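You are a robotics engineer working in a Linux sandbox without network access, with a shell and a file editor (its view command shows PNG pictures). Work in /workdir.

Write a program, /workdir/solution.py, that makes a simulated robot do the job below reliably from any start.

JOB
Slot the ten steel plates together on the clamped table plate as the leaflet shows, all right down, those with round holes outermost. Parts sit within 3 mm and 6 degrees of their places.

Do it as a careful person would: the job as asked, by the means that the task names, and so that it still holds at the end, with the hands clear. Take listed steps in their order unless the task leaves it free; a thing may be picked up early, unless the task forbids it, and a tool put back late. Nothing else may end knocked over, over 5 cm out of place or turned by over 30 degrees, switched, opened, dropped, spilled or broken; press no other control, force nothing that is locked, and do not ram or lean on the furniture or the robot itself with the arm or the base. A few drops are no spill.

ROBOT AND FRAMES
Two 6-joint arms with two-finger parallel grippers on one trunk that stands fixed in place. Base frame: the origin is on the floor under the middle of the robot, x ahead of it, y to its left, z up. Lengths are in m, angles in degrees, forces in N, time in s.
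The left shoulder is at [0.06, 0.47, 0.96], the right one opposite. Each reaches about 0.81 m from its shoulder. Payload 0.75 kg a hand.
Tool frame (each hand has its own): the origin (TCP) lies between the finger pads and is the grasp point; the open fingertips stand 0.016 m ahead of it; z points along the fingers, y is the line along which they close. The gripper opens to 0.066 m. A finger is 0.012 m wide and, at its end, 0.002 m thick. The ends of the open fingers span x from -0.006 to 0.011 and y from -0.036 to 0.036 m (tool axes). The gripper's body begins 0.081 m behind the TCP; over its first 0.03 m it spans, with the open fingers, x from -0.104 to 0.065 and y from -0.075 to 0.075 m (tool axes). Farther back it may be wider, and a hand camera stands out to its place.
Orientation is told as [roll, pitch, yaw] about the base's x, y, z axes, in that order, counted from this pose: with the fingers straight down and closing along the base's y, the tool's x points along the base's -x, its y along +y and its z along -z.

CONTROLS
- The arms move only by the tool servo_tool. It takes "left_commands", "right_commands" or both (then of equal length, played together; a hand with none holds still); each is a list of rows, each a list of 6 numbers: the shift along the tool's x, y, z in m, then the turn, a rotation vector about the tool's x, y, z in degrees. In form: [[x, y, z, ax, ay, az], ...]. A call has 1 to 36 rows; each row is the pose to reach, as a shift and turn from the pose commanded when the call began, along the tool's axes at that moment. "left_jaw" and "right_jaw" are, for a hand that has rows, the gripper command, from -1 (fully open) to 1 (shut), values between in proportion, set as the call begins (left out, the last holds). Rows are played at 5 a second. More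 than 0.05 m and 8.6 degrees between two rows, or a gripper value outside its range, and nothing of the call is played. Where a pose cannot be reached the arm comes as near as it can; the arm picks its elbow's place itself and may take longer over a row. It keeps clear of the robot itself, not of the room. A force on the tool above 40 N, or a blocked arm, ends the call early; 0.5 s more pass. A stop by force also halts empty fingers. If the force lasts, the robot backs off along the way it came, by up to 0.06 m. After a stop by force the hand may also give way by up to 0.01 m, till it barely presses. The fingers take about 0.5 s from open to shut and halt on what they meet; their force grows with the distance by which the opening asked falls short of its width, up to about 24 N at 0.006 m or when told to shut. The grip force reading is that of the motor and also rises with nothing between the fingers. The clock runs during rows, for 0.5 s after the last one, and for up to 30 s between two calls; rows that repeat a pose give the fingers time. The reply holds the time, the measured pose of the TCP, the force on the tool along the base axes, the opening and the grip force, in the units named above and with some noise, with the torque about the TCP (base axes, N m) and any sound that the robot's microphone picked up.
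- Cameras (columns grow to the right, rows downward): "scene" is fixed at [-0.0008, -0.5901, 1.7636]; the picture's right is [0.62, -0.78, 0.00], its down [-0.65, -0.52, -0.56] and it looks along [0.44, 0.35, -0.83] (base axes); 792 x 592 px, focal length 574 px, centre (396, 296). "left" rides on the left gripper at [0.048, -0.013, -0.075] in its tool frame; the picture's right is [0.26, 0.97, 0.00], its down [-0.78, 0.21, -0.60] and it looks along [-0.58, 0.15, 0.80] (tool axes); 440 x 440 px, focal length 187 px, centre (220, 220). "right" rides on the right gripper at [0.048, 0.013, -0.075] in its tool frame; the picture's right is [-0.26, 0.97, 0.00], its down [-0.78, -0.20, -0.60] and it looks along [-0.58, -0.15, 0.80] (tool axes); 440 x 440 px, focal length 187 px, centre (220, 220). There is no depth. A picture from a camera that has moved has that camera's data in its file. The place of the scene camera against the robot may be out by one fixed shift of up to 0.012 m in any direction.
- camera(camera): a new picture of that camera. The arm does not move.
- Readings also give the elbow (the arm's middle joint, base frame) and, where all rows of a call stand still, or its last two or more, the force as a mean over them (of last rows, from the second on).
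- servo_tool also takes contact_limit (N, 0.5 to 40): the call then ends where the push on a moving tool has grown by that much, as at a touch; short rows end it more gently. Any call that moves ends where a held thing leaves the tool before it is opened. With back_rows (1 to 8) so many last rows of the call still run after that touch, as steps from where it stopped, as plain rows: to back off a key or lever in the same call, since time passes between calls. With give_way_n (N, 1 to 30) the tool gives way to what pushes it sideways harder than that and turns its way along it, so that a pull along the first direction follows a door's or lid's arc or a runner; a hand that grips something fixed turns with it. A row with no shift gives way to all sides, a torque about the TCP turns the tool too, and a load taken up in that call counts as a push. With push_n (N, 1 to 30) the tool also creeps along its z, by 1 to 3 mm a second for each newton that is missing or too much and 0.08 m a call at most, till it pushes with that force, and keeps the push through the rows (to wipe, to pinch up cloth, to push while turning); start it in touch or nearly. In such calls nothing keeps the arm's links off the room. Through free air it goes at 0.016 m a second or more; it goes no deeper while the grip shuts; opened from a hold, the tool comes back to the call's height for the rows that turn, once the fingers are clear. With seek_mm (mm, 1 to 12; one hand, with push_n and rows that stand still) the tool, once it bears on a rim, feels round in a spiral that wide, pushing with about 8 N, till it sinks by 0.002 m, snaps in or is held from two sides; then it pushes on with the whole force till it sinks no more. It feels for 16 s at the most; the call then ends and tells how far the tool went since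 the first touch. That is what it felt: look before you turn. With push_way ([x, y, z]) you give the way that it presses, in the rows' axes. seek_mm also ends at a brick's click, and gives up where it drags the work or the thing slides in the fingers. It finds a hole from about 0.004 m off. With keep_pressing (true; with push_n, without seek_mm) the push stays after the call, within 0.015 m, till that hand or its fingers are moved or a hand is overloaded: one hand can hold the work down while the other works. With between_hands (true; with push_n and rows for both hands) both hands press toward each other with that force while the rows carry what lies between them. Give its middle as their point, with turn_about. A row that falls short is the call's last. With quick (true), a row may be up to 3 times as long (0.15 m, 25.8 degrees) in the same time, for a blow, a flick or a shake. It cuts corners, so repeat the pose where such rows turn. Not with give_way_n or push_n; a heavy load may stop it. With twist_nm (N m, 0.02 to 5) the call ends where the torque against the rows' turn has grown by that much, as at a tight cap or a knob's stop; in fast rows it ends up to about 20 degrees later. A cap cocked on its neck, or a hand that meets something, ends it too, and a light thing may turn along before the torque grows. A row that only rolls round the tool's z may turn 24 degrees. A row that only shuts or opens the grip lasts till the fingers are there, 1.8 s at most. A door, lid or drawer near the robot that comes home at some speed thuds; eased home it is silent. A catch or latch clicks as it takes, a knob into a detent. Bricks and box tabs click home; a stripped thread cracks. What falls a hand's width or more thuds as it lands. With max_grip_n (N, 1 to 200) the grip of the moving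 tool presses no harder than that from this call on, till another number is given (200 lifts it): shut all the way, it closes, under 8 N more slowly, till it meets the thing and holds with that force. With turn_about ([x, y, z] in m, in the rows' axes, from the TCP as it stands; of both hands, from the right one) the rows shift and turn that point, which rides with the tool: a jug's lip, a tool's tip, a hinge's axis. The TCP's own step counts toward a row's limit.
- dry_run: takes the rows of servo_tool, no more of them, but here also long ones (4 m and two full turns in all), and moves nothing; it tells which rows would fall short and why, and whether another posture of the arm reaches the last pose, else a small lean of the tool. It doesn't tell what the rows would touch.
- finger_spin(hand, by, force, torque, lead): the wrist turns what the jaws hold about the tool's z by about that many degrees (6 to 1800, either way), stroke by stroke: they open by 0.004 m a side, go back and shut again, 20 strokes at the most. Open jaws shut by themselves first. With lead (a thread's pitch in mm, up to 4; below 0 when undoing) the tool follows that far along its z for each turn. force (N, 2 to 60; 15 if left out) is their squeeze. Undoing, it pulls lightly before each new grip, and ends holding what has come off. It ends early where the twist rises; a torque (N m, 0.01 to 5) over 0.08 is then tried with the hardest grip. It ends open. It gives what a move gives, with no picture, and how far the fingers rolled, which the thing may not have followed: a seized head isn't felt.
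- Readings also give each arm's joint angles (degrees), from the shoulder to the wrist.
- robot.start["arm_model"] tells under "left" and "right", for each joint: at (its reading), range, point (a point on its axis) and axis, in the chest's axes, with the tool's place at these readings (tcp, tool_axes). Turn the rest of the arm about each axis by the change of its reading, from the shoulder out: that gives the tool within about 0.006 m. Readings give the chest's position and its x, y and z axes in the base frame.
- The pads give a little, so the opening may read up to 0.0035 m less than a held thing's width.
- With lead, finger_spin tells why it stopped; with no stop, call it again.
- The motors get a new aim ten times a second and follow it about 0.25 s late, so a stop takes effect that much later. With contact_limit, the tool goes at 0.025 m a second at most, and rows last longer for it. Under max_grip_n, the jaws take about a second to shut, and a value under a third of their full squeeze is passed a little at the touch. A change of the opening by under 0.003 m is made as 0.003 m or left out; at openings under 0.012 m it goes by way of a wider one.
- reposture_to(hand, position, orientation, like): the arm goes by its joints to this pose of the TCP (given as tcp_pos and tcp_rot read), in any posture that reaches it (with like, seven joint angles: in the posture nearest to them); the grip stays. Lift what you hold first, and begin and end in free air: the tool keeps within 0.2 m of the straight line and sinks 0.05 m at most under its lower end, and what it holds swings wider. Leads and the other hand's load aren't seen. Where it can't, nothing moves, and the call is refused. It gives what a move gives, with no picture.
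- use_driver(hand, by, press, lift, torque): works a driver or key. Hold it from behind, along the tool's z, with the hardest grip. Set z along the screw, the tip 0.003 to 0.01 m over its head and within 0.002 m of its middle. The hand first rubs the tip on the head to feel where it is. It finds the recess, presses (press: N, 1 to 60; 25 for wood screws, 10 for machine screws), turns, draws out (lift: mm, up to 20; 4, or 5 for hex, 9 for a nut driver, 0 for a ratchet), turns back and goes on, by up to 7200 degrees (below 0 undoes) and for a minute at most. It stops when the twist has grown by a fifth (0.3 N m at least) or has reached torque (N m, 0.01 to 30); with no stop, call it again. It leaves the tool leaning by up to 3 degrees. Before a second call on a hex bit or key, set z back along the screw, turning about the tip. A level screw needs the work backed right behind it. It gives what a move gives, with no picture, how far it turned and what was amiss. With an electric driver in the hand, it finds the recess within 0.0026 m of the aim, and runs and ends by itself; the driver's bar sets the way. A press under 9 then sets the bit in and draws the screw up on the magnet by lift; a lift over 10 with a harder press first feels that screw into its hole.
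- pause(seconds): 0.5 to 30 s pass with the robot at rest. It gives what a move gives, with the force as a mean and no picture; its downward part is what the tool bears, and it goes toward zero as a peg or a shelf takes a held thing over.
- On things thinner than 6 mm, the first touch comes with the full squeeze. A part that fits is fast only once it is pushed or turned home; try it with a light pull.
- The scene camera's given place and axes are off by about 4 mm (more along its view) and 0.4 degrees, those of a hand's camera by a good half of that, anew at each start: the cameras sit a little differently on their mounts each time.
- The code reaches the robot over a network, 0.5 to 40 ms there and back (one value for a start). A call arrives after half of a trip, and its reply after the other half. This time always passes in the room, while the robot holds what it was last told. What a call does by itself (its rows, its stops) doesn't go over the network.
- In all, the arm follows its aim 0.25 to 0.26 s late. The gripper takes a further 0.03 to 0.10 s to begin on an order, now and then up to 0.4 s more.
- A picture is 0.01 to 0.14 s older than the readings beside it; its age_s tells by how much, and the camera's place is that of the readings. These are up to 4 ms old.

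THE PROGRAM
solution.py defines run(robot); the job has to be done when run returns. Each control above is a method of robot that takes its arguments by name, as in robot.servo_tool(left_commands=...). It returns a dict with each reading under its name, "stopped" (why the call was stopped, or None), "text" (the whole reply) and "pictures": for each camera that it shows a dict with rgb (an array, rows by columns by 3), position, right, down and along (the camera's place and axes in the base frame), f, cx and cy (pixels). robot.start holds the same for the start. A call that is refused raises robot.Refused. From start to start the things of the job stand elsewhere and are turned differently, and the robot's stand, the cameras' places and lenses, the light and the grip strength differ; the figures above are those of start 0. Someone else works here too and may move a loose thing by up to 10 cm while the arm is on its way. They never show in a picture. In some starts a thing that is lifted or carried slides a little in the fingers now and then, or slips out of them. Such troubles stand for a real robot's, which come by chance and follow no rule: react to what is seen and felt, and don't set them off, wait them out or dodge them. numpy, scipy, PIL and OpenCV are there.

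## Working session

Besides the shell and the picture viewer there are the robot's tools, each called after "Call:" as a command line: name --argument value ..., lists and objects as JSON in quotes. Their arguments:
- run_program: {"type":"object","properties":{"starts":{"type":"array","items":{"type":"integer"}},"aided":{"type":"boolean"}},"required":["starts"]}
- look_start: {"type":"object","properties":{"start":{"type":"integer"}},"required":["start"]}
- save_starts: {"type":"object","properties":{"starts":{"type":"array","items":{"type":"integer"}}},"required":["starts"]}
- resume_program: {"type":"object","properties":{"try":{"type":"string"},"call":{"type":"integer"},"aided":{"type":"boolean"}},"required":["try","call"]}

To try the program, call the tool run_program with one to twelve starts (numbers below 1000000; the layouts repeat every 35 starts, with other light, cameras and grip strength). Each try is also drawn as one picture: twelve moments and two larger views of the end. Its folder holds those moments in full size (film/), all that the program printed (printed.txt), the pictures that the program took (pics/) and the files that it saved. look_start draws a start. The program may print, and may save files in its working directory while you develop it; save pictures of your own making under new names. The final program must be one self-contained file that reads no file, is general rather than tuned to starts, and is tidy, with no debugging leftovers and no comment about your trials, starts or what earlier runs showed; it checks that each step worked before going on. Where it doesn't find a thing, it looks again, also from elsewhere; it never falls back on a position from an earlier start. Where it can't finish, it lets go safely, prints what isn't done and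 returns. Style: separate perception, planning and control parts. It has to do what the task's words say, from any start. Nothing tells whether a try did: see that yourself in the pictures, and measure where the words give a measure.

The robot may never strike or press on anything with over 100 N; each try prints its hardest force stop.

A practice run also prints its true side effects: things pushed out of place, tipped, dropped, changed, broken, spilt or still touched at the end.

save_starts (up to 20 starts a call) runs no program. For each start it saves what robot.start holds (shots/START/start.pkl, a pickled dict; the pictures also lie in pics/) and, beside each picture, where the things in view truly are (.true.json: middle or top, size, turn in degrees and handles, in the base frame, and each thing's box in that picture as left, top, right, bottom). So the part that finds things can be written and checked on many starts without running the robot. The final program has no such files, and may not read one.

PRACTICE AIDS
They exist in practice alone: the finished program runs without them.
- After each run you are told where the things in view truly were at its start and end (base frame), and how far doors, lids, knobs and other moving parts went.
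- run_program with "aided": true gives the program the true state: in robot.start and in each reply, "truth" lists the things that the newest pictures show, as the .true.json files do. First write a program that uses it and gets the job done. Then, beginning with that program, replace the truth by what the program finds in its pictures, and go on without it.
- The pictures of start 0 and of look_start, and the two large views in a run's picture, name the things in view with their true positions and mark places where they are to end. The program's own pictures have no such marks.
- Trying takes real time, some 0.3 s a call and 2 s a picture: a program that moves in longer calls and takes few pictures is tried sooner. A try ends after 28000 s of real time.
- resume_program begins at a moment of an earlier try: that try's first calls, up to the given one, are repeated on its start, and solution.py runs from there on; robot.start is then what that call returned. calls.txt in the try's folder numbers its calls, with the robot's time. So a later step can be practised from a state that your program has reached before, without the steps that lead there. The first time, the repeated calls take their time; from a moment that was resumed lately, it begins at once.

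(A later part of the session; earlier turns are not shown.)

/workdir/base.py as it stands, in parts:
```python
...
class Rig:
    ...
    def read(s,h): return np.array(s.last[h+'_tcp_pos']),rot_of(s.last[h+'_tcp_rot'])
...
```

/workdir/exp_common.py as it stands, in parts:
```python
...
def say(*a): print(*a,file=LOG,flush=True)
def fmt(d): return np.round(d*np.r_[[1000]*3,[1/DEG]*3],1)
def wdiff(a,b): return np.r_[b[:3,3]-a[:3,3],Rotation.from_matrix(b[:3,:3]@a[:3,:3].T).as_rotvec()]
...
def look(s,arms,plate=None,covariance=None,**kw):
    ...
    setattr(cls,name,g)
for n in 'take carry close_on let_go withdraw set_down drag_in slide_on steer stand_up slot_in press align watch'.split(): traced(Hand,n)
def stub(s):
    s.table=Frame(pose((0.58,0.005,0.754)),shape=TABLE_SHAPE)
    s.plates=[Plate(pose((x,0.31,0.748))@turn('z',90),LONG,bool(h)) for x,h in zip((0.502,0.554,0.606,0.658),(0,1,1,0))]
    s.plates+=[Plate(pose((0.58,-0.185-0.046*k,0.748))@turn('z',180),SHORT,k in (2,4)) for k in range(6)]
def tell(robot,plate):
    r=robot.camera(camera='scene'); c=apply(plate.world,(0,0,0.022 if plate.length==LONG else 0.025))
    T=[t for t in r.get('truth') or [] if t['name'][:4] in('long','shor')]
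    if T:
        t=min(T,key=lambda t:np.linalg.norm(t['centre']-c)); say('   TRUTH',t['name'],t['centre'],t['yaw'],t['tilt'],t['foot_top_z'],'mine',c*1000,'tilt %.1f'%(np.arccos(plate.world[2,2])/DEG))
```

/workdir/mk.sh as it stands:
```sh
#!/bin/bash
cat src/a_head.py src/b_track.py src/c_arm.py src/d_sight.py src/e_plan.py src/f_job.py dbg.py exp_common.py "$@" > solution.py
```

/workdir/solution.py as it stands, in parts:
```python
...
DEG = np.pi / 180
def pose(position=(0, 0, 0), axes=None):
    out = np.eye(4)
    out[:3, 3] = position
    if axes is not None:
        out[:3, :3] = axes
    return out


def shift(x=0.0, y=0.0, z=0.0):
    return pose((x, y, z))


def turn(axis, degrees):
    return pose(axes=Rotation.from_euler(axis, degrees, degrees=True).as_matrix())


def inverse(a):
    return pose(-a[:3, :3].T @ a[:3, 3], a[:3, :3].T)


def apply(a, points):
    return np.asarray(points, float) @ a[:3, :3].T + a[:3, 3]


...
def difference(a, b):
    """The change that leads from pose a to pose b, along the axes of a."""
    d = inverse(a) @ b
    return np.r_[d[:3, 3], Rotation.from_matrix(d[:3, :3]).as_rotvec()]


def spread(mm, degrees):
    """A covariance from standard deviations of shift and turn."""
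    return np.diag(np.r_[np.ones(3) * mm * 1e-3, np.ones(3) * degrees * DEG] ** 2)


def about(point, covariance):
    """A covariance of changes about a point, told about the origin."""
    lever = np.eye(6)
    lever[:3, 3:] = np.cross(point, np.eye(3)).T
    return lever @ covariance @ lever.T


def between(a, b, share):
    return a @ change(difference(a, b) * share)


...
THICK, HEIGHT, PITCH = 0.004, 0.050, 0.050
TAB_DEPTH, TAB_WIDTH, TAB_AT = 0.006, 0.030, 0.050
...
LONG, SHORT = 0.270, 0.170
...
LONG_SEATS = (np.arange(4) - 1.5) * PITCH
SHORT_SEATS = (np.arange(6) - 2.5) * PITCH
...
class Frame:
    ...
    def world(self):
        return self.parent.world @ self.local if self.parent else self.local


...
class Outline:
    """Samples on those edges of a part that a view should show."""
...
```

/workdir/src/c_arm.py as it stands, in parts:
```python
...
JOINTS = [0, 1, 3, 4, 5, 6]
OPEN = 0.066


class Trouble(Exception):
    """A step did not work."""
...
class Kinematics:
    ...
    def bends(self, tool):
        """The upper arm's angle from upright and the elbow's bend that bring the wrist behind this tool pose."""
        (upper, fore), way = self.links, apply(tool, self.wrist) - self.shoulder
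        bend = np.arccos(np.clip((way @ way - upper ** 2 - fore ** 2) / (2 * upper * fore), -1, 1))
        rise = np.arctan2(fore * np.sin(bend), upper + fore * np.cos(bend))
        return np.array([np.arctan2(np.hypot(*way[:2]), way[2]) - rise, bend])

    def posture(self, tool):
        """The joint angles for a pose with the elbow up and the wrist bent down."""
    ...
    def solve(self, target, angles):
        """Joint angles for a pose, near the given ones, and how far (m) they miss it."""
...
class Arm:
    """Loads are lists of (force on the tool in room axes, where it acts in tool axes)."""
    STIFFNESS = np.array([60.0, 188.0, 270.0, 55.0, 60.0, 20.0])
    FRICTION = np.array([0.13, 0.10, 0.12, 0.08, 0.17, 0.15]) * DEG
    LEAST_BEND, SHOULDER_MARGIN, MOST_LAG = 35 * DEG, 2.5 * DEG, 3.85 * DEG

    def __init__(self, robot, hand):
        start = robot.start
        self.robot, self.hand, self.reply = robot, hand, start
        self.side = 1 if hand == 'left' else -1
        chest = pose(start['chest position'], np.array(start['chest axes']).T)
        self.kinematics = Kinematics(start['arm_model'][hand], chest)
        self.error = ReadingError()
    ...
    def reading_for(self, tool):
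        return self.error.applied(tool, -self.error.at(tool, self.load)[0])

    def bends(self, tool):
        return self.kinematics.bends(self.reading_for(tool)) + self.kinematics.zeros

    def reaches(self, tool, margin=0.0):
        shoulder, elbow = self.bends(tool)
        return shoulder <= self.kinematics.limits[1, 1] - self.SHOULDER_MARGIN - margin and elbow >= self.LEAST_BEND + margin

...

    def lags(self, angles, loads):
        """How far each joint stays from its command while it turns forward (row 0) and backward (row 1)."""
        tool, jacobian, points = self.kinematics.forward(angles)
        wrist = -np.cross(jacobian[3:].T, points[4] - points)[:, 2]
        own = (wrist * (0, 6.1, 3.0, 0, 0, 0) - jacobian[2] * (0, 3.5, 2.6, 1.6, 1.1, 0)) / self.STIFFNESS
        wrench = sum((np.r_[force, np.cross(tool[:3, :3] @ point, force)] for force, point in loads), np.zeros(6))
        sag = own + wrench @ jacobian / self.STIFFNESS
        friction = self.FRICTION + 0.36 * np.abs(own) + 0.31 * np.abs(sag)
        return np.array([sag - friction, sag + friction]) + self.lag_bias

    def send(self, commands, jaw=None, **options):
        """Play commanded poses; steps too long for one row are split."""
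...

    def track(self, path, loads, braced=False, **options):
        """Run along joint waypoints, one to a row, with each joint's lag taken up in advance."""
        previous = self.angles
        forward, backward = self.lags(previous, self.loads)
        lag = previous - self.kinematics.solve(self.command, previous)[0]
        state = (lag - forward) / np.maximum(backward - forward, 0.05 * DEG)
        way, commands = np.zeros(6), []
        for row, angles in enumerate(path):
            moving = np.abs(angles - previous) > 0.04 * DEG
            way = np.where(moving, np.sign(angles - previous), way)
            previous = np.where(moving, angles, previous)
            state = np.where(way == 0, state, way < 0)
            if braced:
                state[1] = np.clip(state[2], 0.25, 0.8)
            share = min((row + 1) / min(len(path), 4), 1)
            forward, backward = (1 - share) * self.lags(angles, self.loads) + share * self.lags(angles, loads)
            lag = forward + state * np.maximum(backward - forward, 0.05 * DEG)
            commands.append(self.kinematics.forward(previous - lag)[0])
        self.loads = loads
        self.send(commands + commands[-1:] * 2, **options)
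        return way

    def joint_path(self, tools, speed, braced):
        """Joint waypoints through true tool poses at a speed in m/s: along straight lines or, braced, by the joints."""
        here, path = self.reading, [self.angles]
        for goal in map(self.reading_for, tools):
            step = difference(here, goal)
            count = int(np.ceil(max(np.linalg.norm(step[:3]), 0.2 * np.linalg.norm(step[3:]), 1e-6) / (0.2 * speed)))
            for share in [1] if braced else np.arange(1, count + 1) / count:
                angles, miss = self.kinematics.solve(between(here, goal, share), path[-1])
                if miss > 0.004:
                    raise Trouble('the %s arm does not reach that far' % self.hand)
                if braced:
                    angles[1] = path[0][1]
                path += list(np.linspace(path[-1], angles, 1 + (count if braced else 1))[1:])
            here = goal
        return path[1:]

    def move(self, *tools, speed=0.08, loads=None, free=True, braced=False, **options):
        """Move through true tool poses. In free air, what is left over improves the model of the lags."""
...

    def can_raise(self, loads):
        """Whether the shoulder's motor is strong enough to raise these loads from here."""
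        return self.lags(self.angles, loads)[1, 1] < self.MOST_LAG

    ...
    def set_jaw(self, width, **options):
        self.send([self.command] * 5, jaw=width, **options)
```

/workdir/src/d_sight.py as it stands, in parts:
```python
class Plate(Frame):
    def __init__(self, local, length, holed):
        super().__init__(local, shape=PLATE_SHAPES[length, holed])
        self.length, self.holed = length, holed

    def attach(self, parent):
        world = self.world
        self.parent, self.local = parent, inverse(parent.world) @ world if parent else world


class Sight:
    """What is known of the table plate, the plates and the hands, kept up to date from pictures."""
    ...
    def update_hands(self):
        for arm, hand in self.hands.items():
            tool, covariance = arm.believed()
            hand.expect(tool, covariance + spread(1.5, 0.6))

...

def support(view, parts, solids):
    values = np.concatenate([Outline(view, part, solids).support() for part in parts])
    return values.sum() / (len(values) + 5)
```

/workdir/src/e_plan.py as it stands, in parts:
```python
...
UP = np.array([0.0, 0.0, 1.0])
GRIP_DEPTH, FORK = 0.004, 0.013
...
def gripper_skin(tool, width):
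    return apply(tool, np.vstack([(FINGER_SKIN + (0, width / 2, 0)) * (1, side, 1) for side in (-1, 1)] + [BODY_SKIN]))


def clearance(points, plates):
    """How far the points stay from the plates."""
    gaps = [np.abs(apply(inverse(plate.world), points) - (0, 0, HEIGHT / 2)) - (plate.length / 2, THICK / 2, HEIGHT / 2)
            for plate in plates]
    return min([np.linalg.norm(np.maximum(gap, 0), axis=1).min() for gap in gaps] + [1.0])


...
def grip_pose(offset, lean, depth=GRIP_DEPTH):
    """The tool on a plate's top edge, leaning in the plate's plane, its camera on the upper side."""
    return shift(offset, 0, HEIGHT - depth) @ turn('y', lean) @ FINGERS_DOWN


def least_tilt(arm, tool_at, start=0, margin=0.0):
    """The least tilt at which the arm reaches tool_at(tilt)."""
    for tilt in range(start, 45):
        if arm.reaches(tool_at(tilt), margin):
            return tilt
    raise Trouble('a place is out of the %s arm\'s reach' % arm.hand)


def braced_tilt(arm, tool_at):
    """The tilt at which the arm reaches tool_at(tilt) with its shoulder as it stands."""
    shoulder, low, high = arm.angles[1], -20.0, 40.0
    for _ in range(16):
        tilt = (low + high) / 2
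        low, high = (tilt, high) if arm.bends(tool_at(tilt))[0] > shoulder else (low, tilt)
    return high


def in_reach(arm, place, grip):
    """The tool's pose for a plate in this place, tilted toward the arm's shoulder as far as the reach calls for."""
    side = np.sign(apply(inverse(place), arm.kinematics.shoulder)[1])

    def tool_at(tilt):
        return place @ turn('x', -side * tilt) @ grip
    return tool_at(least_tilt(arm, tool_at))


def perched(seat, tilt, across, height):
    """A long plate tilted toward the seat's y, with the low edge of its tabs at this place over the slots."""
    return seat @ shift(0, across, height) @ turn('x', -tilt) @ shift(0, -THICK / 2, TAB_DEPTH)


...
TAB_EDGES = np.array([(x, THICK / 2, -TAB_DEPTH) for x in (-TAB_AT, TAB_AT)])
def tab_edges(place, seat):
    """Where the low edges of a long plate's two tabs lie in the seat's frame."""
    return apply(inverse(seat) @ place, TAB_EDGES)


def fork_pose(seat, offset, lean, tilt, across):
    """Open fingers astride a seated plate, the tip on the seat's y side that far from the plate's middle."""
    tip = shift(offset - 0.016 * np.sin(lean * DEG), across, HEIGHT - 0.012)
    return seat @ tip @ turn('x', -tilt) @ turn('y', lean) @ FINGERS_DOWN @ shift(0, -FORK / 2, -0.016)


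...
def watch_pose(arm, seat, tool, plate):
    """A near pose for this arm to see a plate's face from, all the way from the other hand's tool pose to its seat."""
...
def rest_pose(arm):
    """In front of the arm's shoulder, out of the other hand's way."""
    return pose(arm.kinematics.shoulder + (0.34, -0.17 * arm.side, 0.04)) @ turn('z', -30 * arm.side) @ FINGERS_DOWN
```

View /workdir/v/a.png

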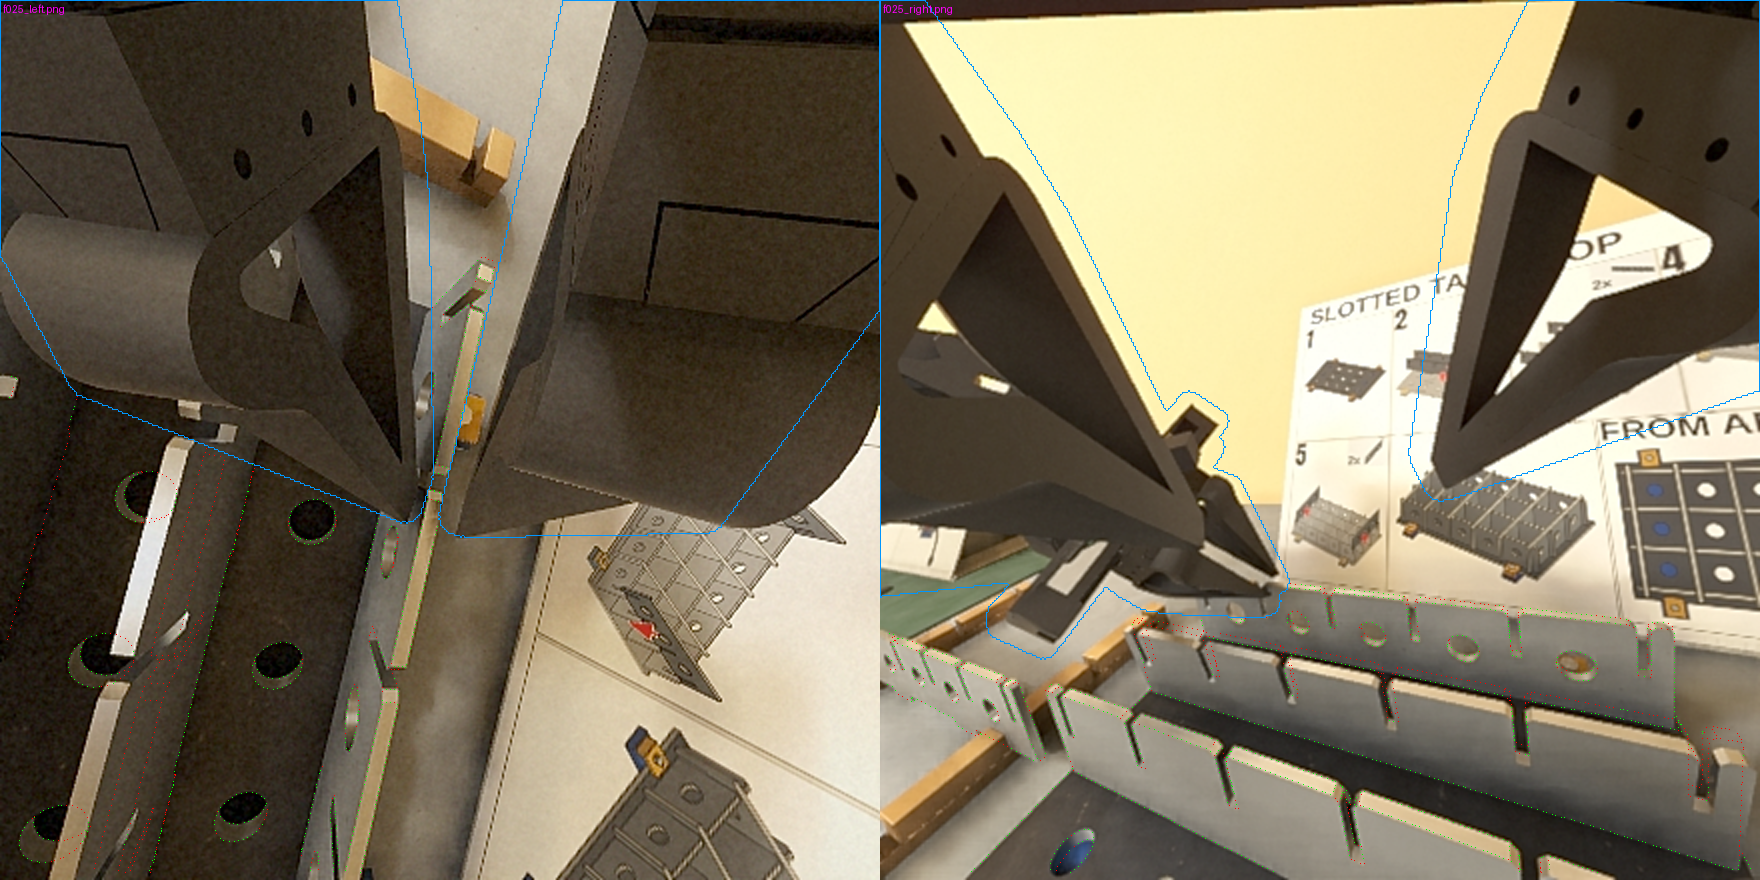

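```bash
cd /workdir && python3 - <<'E'
s=open('src/c_arm.py').read()
s=s.replace("LEAST_BEND, SHOULDER_MARGIN, MOST_LAG = 35 * DEG, 2.5 * DEG, 3.85 * DEG","SHOULDER_MARGIN, MOST_LAG = 2.5 * DEG, 3.85 * DEG")
a=s.index("    def reaches("); b=s.index("    def lags(")
s=s[:a]+'''    def reaches(self, tool, bend=BENT):
        """Whether the arm reaches a pose with its elbow bent by at least so many degrees."""
        shoulder, elbow = self.bends(tool)
        return shoulder <= self.kinematics.limits[1, 1] - self.SHOULDER_MARGIN and elbow >= bend * DEG

    def at_ease(self, tool, bend=BENT):
        """Whether a pose is in reach and well off the wrist's limits and its stretched-out posture."""
        if not self.reaches(tool, bend):
            return False
        wrist, limits = self.kinematics.posture(self.reading_for(tool))[3:], self.kinematics.limits[3:]
        return (wrist > limits[:, 0] + 8 * DEG).all() and (wrist < limits[:, 1] - 8 * DEG).all() and wrist[1] > 13 * DEG

'''+s[b:]
s=s.replace("OPEN = 0.066\n","OPEN = 0.066\nSTRETCHED, BENT, WELL_BENT = 29, 36, 50\n")
a=s.index("    def track("); b=s.index("    def joint_path(")
s=s[:a]+'''    def track(self, path, loads, braced=False, **options):
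        """Run along joint waypoints, one to a row, with each joint's lag taken up in advance."""
        previous = self.angles
        forward, backward = self.lags(previous, self.loads)
        lag = previous - self.kinematics.solve(self.command, previous)[0]
        state = np.clip((lag - forward) / np.maximum(backward - forward, 0.05 * DEG), -0.5, 1.5)
        way, commands = np.zeros(6), []
        for row, angles in enumerate(path[:1] + path):
            moving = np.abs(angles - previous) > 0.04 * DEG
            way = np.where(moving, np.sign(angles - previous), way)
            previous = np.where(moving & (row > 0), angles, previous)
            state = np.where(way == 0, state, way < 0)
            if braced:
                state[1] = np.clip(state[2], 0.25, 0.8)
            share = min(row / min(len(path), 4), 1)
            forward, backward = (1 - share) * self.lags(angles, self.loads) + share * self.lags(angles, loads)
            lag = forward + state * np.maximum(backward - forward, 0.05 * DEG)
            commands.append(self.kinematics.forward(previous - lag)[0])
        self.loads = loads
        self.send(commands + commands[-1:] * 2, **options)
        return way

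'''+s[b:]
s=s.replace('''    def can_raise(''','''    def nudge(self, tool):
        """Add what is missing to the command, the shoulder left at rest, so that friction gives way in the end."""
        angles = self.angles
        step = np.clip(self.kinematics.solve(self.reading_for(tool), angles)[0] - angles, -0.4 * DEG, 0.4 * DEG)
        step[1] = 0
        self.send([self.kinematics.forward(self.kinematics.solve(self.command, angles)[0] + step)[0]] * 2)

    def can_raise(''')
open('src/c_arm.py','w').write(s)

s=open('src/d_sight.py').read()
s=s.replace('''        self.length, self.holed = length, holed
''','''        self.length, self.holed = length, holed
        self.seat = None
''')
s=s.replace('''

def support(view''','''
    def measure_leans(self, plates):
        """Find in the last pictures how far these seated long plates lean."""
        for plate in plates:
            def score(lean):
                plate.local = plate.seat @ turn('x', -lean)
                return sum((Outline(view, plate, self.parts).support() - 0.25).sum() for view in self.last.views) - 0.3 * abs(lean)
            score(max(np.arange(-12, 12.1, 1.5), key=score))


def support(view''')
open('src/d_sight.py','w').write(s)

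s=open('src/e_plan.py').read()
a=s.index("def least_tilt("); b=s.index("def braced_tilt(")
s=s[:a]+'''def least_tilt(arm, tool_at, start=0, bend=BENT):
    """The least tilt at which the arm reaches tool_at(tilt)."""
    for tilt in np.arange(start, 45, 0.5):
        if arm.reaches(tool_at(tilt), bend):
            return tilt
    raise Trouble('a place is out of the %s arm\\'s reach' % arm.hand)


'''+s[b:]
a=s.index("def in_reach("); b=s.index("def perched(")
s=s[:a]+'''def in_reach(arm, place, grip, start=0, bend=BENT, pivot=0.0):
    """The place of a plate held by this grip, tilted toward the arm's shoulder as far as the reach calls for."""
    side = np.sign(apply(inverse(place), arm.kinematics.shoulder)[1])

    def tilted(tilt):
        return place @ shift(z=pivot) @ turn('x', -side * tilt) @ shift(z=-pivot)
    return tilted(least_tilt(arm, lambda tilt: tilted(tilt) @ grip, start, bend))


def tilt_of(plate):
    return -difference(plate.seat, plate.world)[3] / DEG


'''+s[b:]
open('src/e_plan.py','w').write(s)
E
cat > src/f_job.py <<'E'


# ======================================================================================
# Control: a hand at work on a plate, with the other hand's camera looking on
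# ======================================================================================
class Hand:
    CARRY, GAP, PERCH = 0.085, 0.020, 14

    def __init__(self, arm, sight):
        self.arm, self.sight = arm, sight
        self.helper = None
        self.plate = None
        self.pads = np.eye(4)
        self.watching = False

    # ---- seeing -----------------------------------------------------------------------
    @property
    def place(self):
        return self.arm.tool @ self.plate.local

    @property
    def grip(self):
        return inverse(self.plate.local)

    def watch(self, seat):
        self.arm.swing(watch_pose(self.arm, seat, self.helper.arm.tool, self.helper.plate))
        self.watching = True

    def rest(self):
        self.arm.swing(rest_pose(self.arm))
        if self.arm.width < OPEN - 0.005:
            self.arm.set_jaw(OPEN)
        self.watching = False

    @property
    def eyes(self):
        return [self.arm] + [self.helper.arm] * self.helper.watching

    def see_held(self):
        """Measure how the plate lies in the fingers; it may have slid."""
        plate = self.plate
        pad = apply(self.grip, (0, 0, 0.005))
        for mm, degrees in (((2, 1.5, 2), (1.5, 1.5, 0.7)), ((8, 1.5, 6), (1.5, 10, 0.7))):
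            before = plate.local
            if self.sight.look(self.eyes, plate, about(pad, spread(np.array(mm), np.array(degrees)))) > 0.4:
                return
            plate.local = before
        raise Trouble('the plate is not seen in the %s hand' % self.arm.hand)

    def see_standing(self, plate, mm=(1.5, 1.5, 3), degrees=(4, 1.5, 1)):
        return self.sight.look(self.eyes, plate, spread(np.array(mm), np.array(degrees)))

    # ---- moving a held plate ----------------------------------------------------------
    def loads(self, support=0.0):
        """The plate's weight, less what it rests on bears."""
        return [((support - self.plate.shape.weight) * UP, apply(self.plate.local, (0, 0, HEIGHT / 2)))]

    def bring(self, *places, support=0.0, touching=False, **options):
        self.arm.move(*[place @ self.grip for place in places], loads=self.loads(support),
                      free=not (support or touching), **options)

    def braced(self, place_at):
        """The place_at(tilt) that the arm reaches with its shoulder at rest."""
        return place_at(braced_tilt(self.arm, lambda tilt: place_at(tilt) @ self.grip))

    def steer(self, place_at, speed=0.02, **options):
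        """Move a long plate with the shoulder at rest, since it cannot lift it this far out. The tilt gives way."""
        self.bring(self.braced(place_at), speed=speed, braced=True, **options)

    def offsets(self, place):
        """How far the plate's lower corners are from where they would be in this place: along, across, up."""
        corners = [(x, 0, 0) for x in (-0.075, 0.075)]
        return apply(inverse(place) @ self.place, corners) - corners

    def carry(self, place, tilt=0, bend=BENT):
        """Lift the plate out and carry it over the others to above this place."""
        arm, start = self.arm, self.place
        if self.plate.length == SHORT or arm.can_raise(self.loads()):
            self.bring(in_reach(arm, shift(z=0.032) @ start, self.grip), speed=0.04, touching=True)
            top = self.sight.table.world[2, 3] + self.CARRY
            self.bring(in_reach(arm, shift(z=top - start[2, 3]) @ start, self.grip),
                       in_reach(arm, shift(z=top - place[2, 3]) @ place, self.grip, tilt, bend), speed=0.12)
        else:
            top = start[2, 3] + HEIGHT + TAB_DEPTH + 0.014
            for spot, height, speed in ((start, start[2, 3] + 0.03, 0.04), (start, top, 0.04),
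                                        (between(start, place, 0.5), top, 0.12), (place, top, 0.12)):
                self.steer(lambda tilt: shift(z=height - spot[2, 3]) @ spot @ turn('x', -tilt), speed, touching=True)

    def show(self, seat):
        self.helper.watch(seat)
        self.see_held()
        self.pads = shift(0, apply(self.plate.local, apply(self.grip, (0, 0, 0.005)) * (1, 0, 1))[1], 0)

    # ---- taking and letting go --------------------------------------------------------
    def reach_for(self, plate, grip, bend=BENT, pivot=0.0):
        """Bring the open fingers down astride a plate's top edge."""
        arm, grip = self.arm, grip @ inverse(self.pads)

        def above(height):
            return in_reach(arm, shift(z=height) @ plate.world, grip, 0, bend, pivot) @ grip

        if np.linalg.norm(difference(arm.tool, above(0.09))[3:]) > 45 * DEG:
            arm.swing(above(0.11))
        arm.move(above(0.09), above(0.04), speed=0.15, jaw=self.GAP)
        for height in (0.02, 0.0):
            if self.sight.look([arm], plate, spread(1.0, 0.5), steady=True) < 0.4:
                raise Trouble('the plate is not where it was')
            arm.move(above(height), speed=0.04)

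    def close_on(self, plate):
        self.arm.set_jaw(0)
        if not 0.002 < self.arm.width < 0.006:
            raise Trouble('the %s hand did not get hold of the plate' % self.arm.hand)
        self.sight.update_hands()
        plate.attach(self.sight.hands[self.arm])
        pad = apply(inverse(plate.local), (0, 0, 0.005)) * (1, 0, 1)
        swing = Rotation.align_vectors([(0, np.sign(plate.local[1, 1]), 0)], [plate.local[:3, 1]])[0].as_matrix()
        plate.local = pose(apply(self.pads, (0, 0, 0.005)), swing @ plate.local[:3, :3]) @ pose(-pad)
        self.plate = plate

    def let_go(self):
        self.sight.update_hands()
        self.plate.attach(None)
        self.plate = None
        self.arm.set_jaw(FORK)
        self.arm.loads = []

    def rise(self, place, height, **options):
        """Raise the empty hand, tilting it about a plate's place if the reach calls for it."""
        grip = inverse(place) @ self.arm.tool
        self.arm.move(in_reach(self.arm, shift(z=height) @ place, grip, 0, STRETCHED) @ grip, **options)

    def withdraw(self, plate):
        self.rise(plate.world, 0.04, speed=0.04, jaw=self.GAP - 0.003)

    # ---- long plates ------------------------------------------------------------------
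    def set_down(self, spot, bend):
        """Stand a long plate on the low edges of its tabs, tilted toward the robot."""
        def hovering(tilt):
            return perched(spot, tilt, 0, 0.016)

        tilt = least_tilt(self.arm, lambda tilt: hovering(tilt) @ self.grip, self.PERCH, bend)
        if self.arm.bends(hovering(tilt) @ self.grip)[0] > self.arm.angles[1]:
            self.bring(hovering(tilt), speed=0.04)
        else:
            self.steer(hovering, 0.04)
        self.see_held()
        for _ in range(5):
            self.steer(lambda tilt: perched(spot, tilt, 0.0005, 0.006))
            miss = tab_edges(self.place, spot) - TAB_EDGES * (1, 0, 0) - (0, 0.0005, 0.006)
            if (np.abs(miss) < (0.0007, 0.001, 0.004)).all():
                break
        self.steer(lambda tilt: perched(spot, tilt, 0.0005, 0), support=self.plate.shape.weight)

    def tabs_in(self, seat):
        edges = tab_edges(self.place, seat)
        return edges[:, 2].max() < -0.0018 and np.abs(edges[:, 1]).max() < 0.004

    def creep(self, seat, across):
        """Slide a long plate on its tabs until their low edges lie this far across their slots."""
        for _ in range(14):
            edges = tab_edges(self.place, seat)
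            miss = edges - TAB_EDGES * (1, 0, 0) - (0, across, 0)
            if np.abs(miss[:, :2]).max() < 0.0006 or edges[:, 2].max() < -0.003:
                return
            height = min(edges[:, 2].mean() - 0.0003, -0.0005)
            self.arm.nudge(self.braced(lambda tilt: perched(seat, tilt, across, height)) @ self.grip)

    def drag_in(self, seat):
        """Draw the tabs across their slots until both have dropped in."""
        for attempt in range(8):
            edges = tab_edges(self.place, seat)
            if edges[:, 1].max() > 0.0027 or abs(edges[:, 0].mean()) > 0.0013 or attempt % 3 == 2:
                self.creep(seat, 0.0)
            self.creep(seat, 0.0026)
            across = np.clip(tab_edges(self.place, seat)[:, 1].mean(), 0.001, 0.003)
            self.steer(lambda tilt: perched(seat, tilt, across, -0.0035), support=self.plate.shape.weight + 1)
            self.see_held()
            if self.tabs_in(seat):
                return
        raise Trouble('the tabs of a long plate did not go into their slots')

    def slide_on(self, seat, grip):
        """Take a plate that stands on its tabs nearer its end, and slide it along to its seat."""
        arm, plate = self.arm, self.plate
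        self.see_held()
        self.let_go()
        grip = grip @ inverse(self.pads)
        spot = seat @ shift(*tab_edges(plate.world, seat).mean(0)[:2])

        def standing(tilt):
            return perched(spot, tilt, 0, 0)

        tilt = braced_tilt(arm, lambda tilt: standing(tilt) @ grip)
        tilt = least_tilt(arm, lambda tilt: standing(tilt) @ grip, max(tilt, self.PERCH), STRETCHED)
        arm.move(standing(tilt) @ grip @ shift(0, (THICK - FORK) / 2, 0), speed=0.03, free=False)
        plate.local = standing(tilt)
        self.see_standing(plate, (4, 2, 1), (3, 0.5, 1.5))
        self.close_on(plate)
        self.see_held()
        for along in (0.04, 0.005):
            self.steer(lambda tilt: perched(seat @ shift(along), tilt, 0, 0), support=plate.shape.weight)
        self.see_held()

    def stand_up(self, plate, offset, lean):
        """With the open fingers astride it, push a plate that leans in its slots upright, so that it sinks in."""
        across = 0.002 if tilt_of(plate) > 0 else 0.006
        for _ in range(5):
            def tool_at(tilt):
                return fork_pose(plate.seat, offset, lean, tilt, across) @ inverse(self.pads)
            self.arm.move(tool_at(braced_tilt(self.arm, tool_at)), speed=0.015, free=False, braced=True)
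            plate.local = plate.seat
            self.see_standing(plate)
            if abs(tilt_of(plate)) < 3:
                break
            across -= 0.0005 * tilt_of(plate)
        self.withdraw(plate)

    # ---- short plates -----------------------------------------------------------------
    def align(self, place, tolerance):
        for _ in range(5):
            self.bring(place, speed=0.025)
            if (np.abs(self.offsets(place)) < tolerance).all():
                break

    def pass_level(self, place, level, tolerance):
        """Lower the plate past a level at which edges meet, gently enough to leave the grip as it is."""
        for _ in range(5):
            self.bring(shift(z=level + 0.013) @ place, speed=0.04, touching=True)
            self.see_held()
            self.align(shift(z=level + 0.005) @ place, tolerance)
            self.bring(shift(z=level - 0.005) @ place, speed=0.015, support=0.5)
            self.see_held()
            if self.offsets(place)[:, 2].max() > level - 0.002:
                self.bring(shift(z=level - 0.007) @ place, speed=0.015, support=self.plate.shape.weight)
                self.see_held()
            if self.offsets(place)[:, 2].max() < level - 0.002:
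                return
        raise Trouble('a short plate did not go down')

    def release_height(self, place):
        others = [plate for plate in self.sight.plates if plate is not self.plate]
        return next(height for height in np.arange(0, 0.05, 0.002)
                    if clearance(gripper_skin(shift(z=height) @ place @ self.grip, FORK), others) > 0.003)

    def park(self, station):
        """Hang a short plate across the long ones, between their slots."""
        place = in_reach(self.arm, station, self.grip, 0, WELL_BENT, HEIGHT / 2)
        self.pass_level(place, HEIGHT / 2, (0.0008, 0.003, 0.003))
        self.bring(shift(z=self.release_height(place)) @ place, speed=0.02, support=self.plate.shape.weight / 2)
        plate, aside = self.plate, apply(inverse(station) @ self.place, (0, 0, HEIGHT / 2))[1]
        self.let_go()
        plate.local = station @ shift(0, aside, 0)
        self.withdraw(plate)
        self.see_standing(plate, (1, 3, 2), (0.5, 1, 1.5))

    def slot_in(self, seat):
        """Lower a short plate into the long ones' slots, as far as the fingers have room, and let it go."""
        for level in (HEIGHT, HEIGHT / 2):
            self.pass_level(seat, level, (0.0008, 0.0008, 0.003))
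        self.bring(shift(z=self.release_height(seat)) @ seat, speed=0.02, support=self.plate.shape.weight / 2)
        plate = self.plate
        self.let_go()
        plate.local = plate.seat = seat
        self.withdraw(plate)
        self.see_standing(plate, (1, 1, 6), (0.7, 1, 0.5))
E
python3 - <<'E'
s=open('/workdir/exp_common.py').read()
s=s.replace("'take carry close_on let_go withdraw set_down drag_in slide_on steer stand_up slot_in press align watch'","'reach_for carry let_go withdraw set_down drag_in slide_on creep stand_up slot_in park pass_level align'")
s+='''
_nudge=Arm.nudge
def nudge(a,T):
    _nudge(a,T); say('     nudge',fmt(wdiff(T,a.tool)),'F',a.reply[a.hand+'_wrist_force'])
Arm.nudge=nudge
def run(robot):
    try: run2(robot)
    except Trouble as e:
        import traceback; say(' / '.join(f.name for f in traceback.extract_tb(e.__traceback__)),e); print(e)
'''
open('/workdir/exp_common.py','w').write(s)
E
cat > exp6.py <<'E'
def run2(robot):
    L,R=Arm(robot,'left'),Arm(robot,'right'); S=Sight(robot,[L,R]); stub(S)
    HL,HR=Hand(L,S),Hand(R,S); HL.helper,HR.helper=HR,HL
    seats=[S.table.world@shift(x)@turn('z',90) for x in LONG_SEATS]
    HL.rest(); HR.rest(); done=[]
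    for p,k in ((S.plates[3],2),(S.plates[0],1),(S.plates[2],3),(S.plates[1],0)):
        seat=seats[k]; SEAT[:]=[seat]; offset,lean=0.02,32
        say('=== plate',p.world[:3,3],'to',seat[:3,3])
        stop=seat@shift(0.085 if k==3 else 0)
        HL.reach_for(p,grip_pose(offset,lean)); HL.close_on(p); HL.carry(stop,HL.PERCH); HL.show(seat); tell(robot,p)
        HL.set_down(stop,STRETCHED if k==3 else BENT)
        if k==3: offset=0.105; HL.slide_on(seat,grip_pose(offset,lean,-0.002))
        HL.drag_in(seat)
        HL.let_go(); p.seat=seat; HL.stand_up(p,offset,lean); done.append(p)
        for _ in range(4):
            S.look(HL.eyes); S.measure_leans(done); say('   LEANS',[round(tilt_of(o),1) for o in done])
            o=max(done,key=lambda o:abs(tilt_of(o)))
            if abs(tilt_of(o))<3.5: break
            HL.reach_for(o,grip_pose(0.105,lean,-0.002)); L.set_jaw(FORK); HL.stand_up(o,0.105,lean)
        tell(robot,p)
        HR.rest(); HL.rise(seat,0.05)
    seats=[S.table.world@shift(0,y)@turn('z',180) for y in SHORT_SEATS]
    station=S.table.world@shift(0,0,0.025)@turn('z',180)
    HL.rest()
    for p,k,lean in ((S.plates[9],1,26),(S.plates[7],4,32),(S.plates[5],3,36),(S.plates[4],2,42),(S.plates[6],5,34),(S.plates[8],0,26)):
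        say('=== plate',p.world[:3,3],'to',k)
        H=HR; SEAT[:]=[seats[k]]
        H.reach_for(p,grip_pose(0.046,lean)); H.close_on(p)
        if k>2:
            SEAT[:]=[station]
            H.carry(station,0,WELL_BENT); H.show(station); H.park(station); tell(robot,p); HL.rest(); H.rise(station,0.05); H.rest()
            H=HL; SEAT[:]=[seats[k]]
            H.reach_for(p,grip_pose(0.046,40),WELL_BENT,HEIGHT/2); H.close_on(p)
        H.carry(seats[k]); H.show(seats[k]); H.slot_in(seats[k]); tell(robot,p)
        H.helper.rest(); H.rise(seats[k],0.05)
        if k>2: H.rest()
    HR.rest()
E
./mk.sh exp6.py; python3 -c "import ast;ast.parse(open('solution.py').read())"; python3 -m pyflakes solution.py 2>/dev/null | head
```

```text
(no output)
```

Call:
run_program --starts '[2,3,4,7,8,9]' --aided true

```text
start 2: the program ran to its end; ended at 770 s after 476 calls; force stops 0; side effects: none; picture: runs/013_start2/film.png
truly, at the start (base frame, m): long holed plate middle [0.606, 0.31, 0.77], turned -90.0 degrees; long plain rib middle [0.502, 0.31, 0.77], turned -90.0 degrees; long plain rib middle [0.658, 0.31, 0.77], turned -90.0 degrees; long holed plate middle [0.554, 0.31, 0.77], turned -90.0 degrees; short holed plate middle [0.58, -0.277, 0.773], turned 0.0 degrees; short plain rib middle [0.58, -0.185, 0.773], turned 0.0 degrees; short plain rib middle [0.58, -0.231, 0.773], turned 0.0 degrees; short plain rib middle [0.58, -0.323, 0.773], turned 0.0 degrees; short plain rib middle [0.58, -0.415, 0.773], turned 0.0 degrees; short holed plate middle [0.58, -0.369, 0.773], turned 0.0 degrees
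truly, at the end (base frame, m): long holed plate middle [0.655, 0.005, 0.776], turned -90.0 degrees; long plain rib middle [0.555, 0.005, 0.776], turned -90.0 degrees; long plain rib middle [0.605, 0.005, 0.776], turned -90.0 degrees; long holed plate middle [0.505, 0.005, 0.776], turned -90.0 degrees; short holed plate middle [0.58, 0.13, 0.779], turned 0.0 degrees; short plain rib middle [0.58, -0.02, 0.779], turned 0.0 degrees; short plain rib middle [0.58, 0.03, 0.779], turned 0.0 degrees; short plain rib middle [0.58, 0.08, 0.779], turned 0.0 degrees; short plain rib middle [0.58, -0.07, 0.779], turned 0.0 degrees; short holed plate middle [0.58, -0.12, 0.779], turned 0.0 degrees; red tray middle [0.48, 0.67, 0.752], turned -90.0 degrees

start 3: the program ran to its end; ended at 194 s after 133 calls; force stops 0; side effects: none; picture: runs/013_start3/film.png
truly, at the start (base frame, m): long holed plate middle [0.606, 0.31, 0.77], turned -90.0 degrees; long plain rib middle [0.502, 0.31, 0.77], turned -90.0 degrees; long plain rib middle [0.658, 0.31, 0.77], turned -90.0 degrees; long holed plate middle [0.554, 0.31, 0.77], turned -90.0 degrees; short holed plate middle [0.58, -0.277, 0.773], turned 0.0 degrees; short plain rib middle [0.58, -0.185, 0.773], turned 0.0 degrees; short plain rib middle [0.58, -0.231, 0.773], turned 0.0 degrees; short plain rib middle [0.58, -0.323, 0.773], turned 0.0 degrees; short plain rib middle [0.58, -0.415, 0.773], turned 0.0 degrees; short holed plate middle [0.58, -0.369, 0.773], turned 0.0 degrees; red tray middle [0.48, 0.67, 0.752], turned -90.0 degrees; burnt insulator middle [0.43, 0.93, 0.746], turned -90.0 degrees
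truly, at the end (base frame, m): long holed plate middle [0.649, 0.12, 0.76], turned -96.0 degrees; long plain rib middle [0.555, 0.005, 0.776], turned -90.0 degrees; long plain rib middle [0.602, 0.005, 0.776], turned -90.0 degrees; long holed plate middle [0.554, 0.31, 0.77], turned -90.0 degrees; short holed plate middle [0.58, -0.277, 0.773], turned 0.0 degrees; short plain rib middle [0.58, -0.185, 0.773], turned 0.0 degrees; short plain rib middle [0.58, -0.231, 0.773], turned 0.0 degrees; short plain rib middle [0.58, -0.323, 0.773], turned 0.0 degrees; short plain rib middle [0.58, -0.415, 0.773], turned 0.0 degrees; short holed plate middle [0.58, -0.369, 0.773], turned 0.0 degrees; table top leaflet middle [0.825, -0.076, 0.873], turned -95.0 degrees
the left hand did not get hold of the plate

start 4: the program ran to its end; ended at 187 s after 121 calls; force stops 0; side effects: slot long is still touched; picture: runs/013_start4/film.png
truly, at the start (base frame, m): long holed plate middle [0.606, 0.31, 0.77], turned -90.0 degrees; long plain rib middle [0.502, 0.31, 0.77], turned -90.0 degrees; long plain rib middle [0.658, 0.31, 0.77], turned -90.0 degrees; long holed plate middle [0.554, 0.31, 0.77], turned -90.0 degrees; short holed plate middle [0.58, -0.277, 0.773], turned 0.0 degrees; short plain rib middle [0.58, -0.185, 0.773], turned 0.0 degrees; short plain rib middle [0.58, -0.231, 0.773], turned 0.0 degrees; short plain rib middle [0.58, -0.323, 0.773], turned 0.0 degrees; short plain rib middle [0.58, -0.415, 0.773], turned 0.0 degrees; short holed plate middle [0.58, -0.369, 0.773], turned 0.0 degrees
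truly, at the end (base frame, m): long holed plate middle [0.661, 0.076, 0.777], turned -83.0 degrees; long plain rib middle [0.555, 0.006, 0.776], turned -90.0 degrees; long plain rib middle [0.605, 0.006, 0.776], turned -90.0 degrees; long holed plate middle [0.554, 0.31, 0.77], turned -90.0 degrees; short holed plate middle [0.58, -0.277, 0.773], turned 0.0 degrees; short plain rib middle [0.58, -0.185, 0.773], turned 0.0 degrees; short plain rib middle [0.58, -0.231, 0.773], turned 0.0 degrees; short plain rib middle [0.58, -0.323, 0.773], turned 0.0 degrees; short plain rib middle [0.58, -0.415, 0.773], turned 0.0 degrees; short holed plate middle [0.58, -0.369, 0.773], turned 0.0 degrees; table top leaflet middle [0.789, -0.043, 0.873], turned -93.0 degrees
the left arm was stopped: stopped in row 2 (left hand): the arm was blocked; the commanded pose is now the measured one

start 7: the program ran to its end; ended at 193 s after 125 calls; force stops 0; side effects: slot long is still touched; picture: runs/013_start7/film.png
truly, at the start (base frame, m): long holed plate middle [0.606, 0.31, 0.77], turned -90.0 degrees; long plain rib middle [0.502, 0.31, 0.77], turned -90.0 degrees; long plain rib middle [0.658, 0.31, 0.77], turned -90.0 degrees; long holed plate middle [0.554, 0.31, 0.77], turned -90.0 degrees; short holed plate middle [0.58, -0.277, 0.773], turned 0.0 degrees; short plain rib middle [0.58, -0.185, 0.773], turned 0.0 degrees; short plain rib middle [0.58, -0.231, 0.773], turned 0.0 degrees; short plain rib middle [0.58, -0.323, 0.773], turned 0.0 degrees; short plain rib middle [0.58, -0.415, 0.773], turned 0.0 degrees; short holed plate middle [0.58, -0.369, 0.773], turned 0.0 degrees
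truly, at the end (base frame, m): long holed plate middle [0.661, 0.076, 0.776], turned -83.0 degrees; long plain rib middle [0.555, 0.006, 0.776], turned -90.0 degrees; long plain rib middle [0.605, 0.006, 0.776], turned -90.0 degrees; long holed plate middle [0.554, 0.31, 0.77], turned -90.0 degrees; short holed plate middle [0.58, -0.277, 0.773], turned 0.0 degrees; short plain rib middle [0.58, -0.185, 0.773], turned 0.0 degrees; short plain rib middle [0.58, -0.231, 0.773], turned 0.0 degrees; short plain rib middle [0.58, -0.323, 0.773], turned 0.0 degrees; short plain rib middle [0.58, -0.415, 0.773], turned 0.0 degrees; short holed plate middle [0.58, -0.369, 0.773], turned 0.0 degrees; table top leaflet middle [0.805, -0.085, 0.873], turned -88.0 degrees
the left arm was stopped: stopped in row 2 (left hand): the arm was blocked; the commanded pose is now the measured one

start 8: the program ran to its end; ended at 172 s after 111 calls; force stops 0; side effects: slot long is still touched; picture: runs/013_start8/film.png
truly, at the start (base frame, m): long holed plate middle [0.606, 0.31, 0.77], turned -90.0 degrees; long plain rib middle [0.502, 0.31, 0.77], turned -90.0 degrees; long plain rib middle [0.658, 0.31, 0.77], turned -90.0 degrees; long holed plate middle [0.554, 0.31, 0.77], turned -90.0 degrees; short holed plate middle [0.58, -0.277, 0.773], turned 0.0 degrees; short plain rib middle [0.58, -0.185, 0.773], turned 0.0 degrees; short plain rib middle [0.58, -0.231, 0.773], turned 0.0 degrees; short plain rib middle [0.58, -0.323, 0.773], turned 0.0 degrees; short plain rib middle [0.58, -0.415, 0.773], turned 0.0 degrees; short holed plate middle [0.58, -0.369, 0.773], turned 0.0 degrees
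truly, at the end (base frame, m): long holed plate middle [0.656, 0.11, 0.779], turned -90.0 degrees; long plain rib middle [0.555, 0.005, 0.776], turned -90.0 degrees; long plain rib middle [0.605, 0.005, 0.776], turned -90.0 degrees; long holed plate middle [0.554, 0.31, 0.77], turned -90.0 degrees; short holed plate middle [0.58, -0.277, 0.773], turned 0.0 degrees; short plain rib middle [0.58, -0.185, 0.773], turned 0.0 degrees; short plain rib middle [0.58, -0.231, 0.773], turned 0.0 degrees; short plain rib middle [0.58, -0.323, 0.773], turned 0.0 degrees; short plain rib middle [0.58, -0.415, 0.773], turned 0.0 degrees; short holed plate middle [0.58, -0.369, 0.773], turned 0.0 degrees; table top leaflet middle [0.804, -0.04, 0.873], turned -83.0 degrees
the plate is not seen in the left hand

start 9: the program ran to its end; ended at 493 s after 308 calls; force stops 1, the hardest at 40 N; side effects: slot short is still touched; picture: runs/013_start9/film.png
truly, at the start (base frame, m): long holed plate middle [0.606, 0.31, 0.77], turned -90.0 degrees; long plain rib middle [0.502, 0.31, 0.77], turned -90.0 degrees; long plain rib middle [0.658, 0.31, 0.77], turned -90.0 degrees; long holed plate middle [0.554, 0.31, 0.77], turned -90.0 degrees; short holed plate middle [0.58, -0.277, 0.773], turned 0.0 degrees; short plain rib middle [0.58, -0.185, 0.773], turned 0.0 degrees; short plain rib middle [0.58, -0.231, 0.773], turned 0.0 degrees; short plain rib middle [0.58, -0.323, 0.773], turned 0.0 degrees; short plain rib middle [0.58, -0.415, 0.773], turned 0.0 degrees; short holed plate middle [0.58, -0.369, 0.773], turned 0.0 degrees; green tray middle [0.6, -0.625, 0.757], turned -90.0 degrees
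truly, at the end (base frame, m): long holed plate middle [0.655, 0.005, 0.776], turned -90.0 degrees; long plain rib middle [0.555, 0.005, 0.776], turned -90.0 degrees; long plain rib middle [0.605, 0.005, 0.776], turned -90.0 degrees; long holed plate middle [0.505, 0.005, 0.776], turned -90.0 degrees; short holed plate middle [0.58, -0.277, 0.773], turned 0.0 degrees; short plain rib middle [0.58, -0.185, 0.773], turned 0.0 degrees; short plain rib middle [0.58, 0.015, 0.814], turned 0.0 degrees; short plain rib middle [0.58, 0.08, 0.779], turned 0.0 degrees; short plain rib middle [0.58, -0.069, 0.779], turned 0.0 degrees; short holed plate middle [0.58, -0.369, 0.773], turned 0.0 degrees; table top leaflet middle [0.813, -0.042, 0.873], turned -93.0 degrees; green tray middle [0.6, -0.625, 0.757], turned -90.0 degrees
the left arm was stopped: stopped in row 6 (left hand): the force on the tool passed its limit at 40 N (the readings are from after the stop); the commanded pose is now the measured one
```

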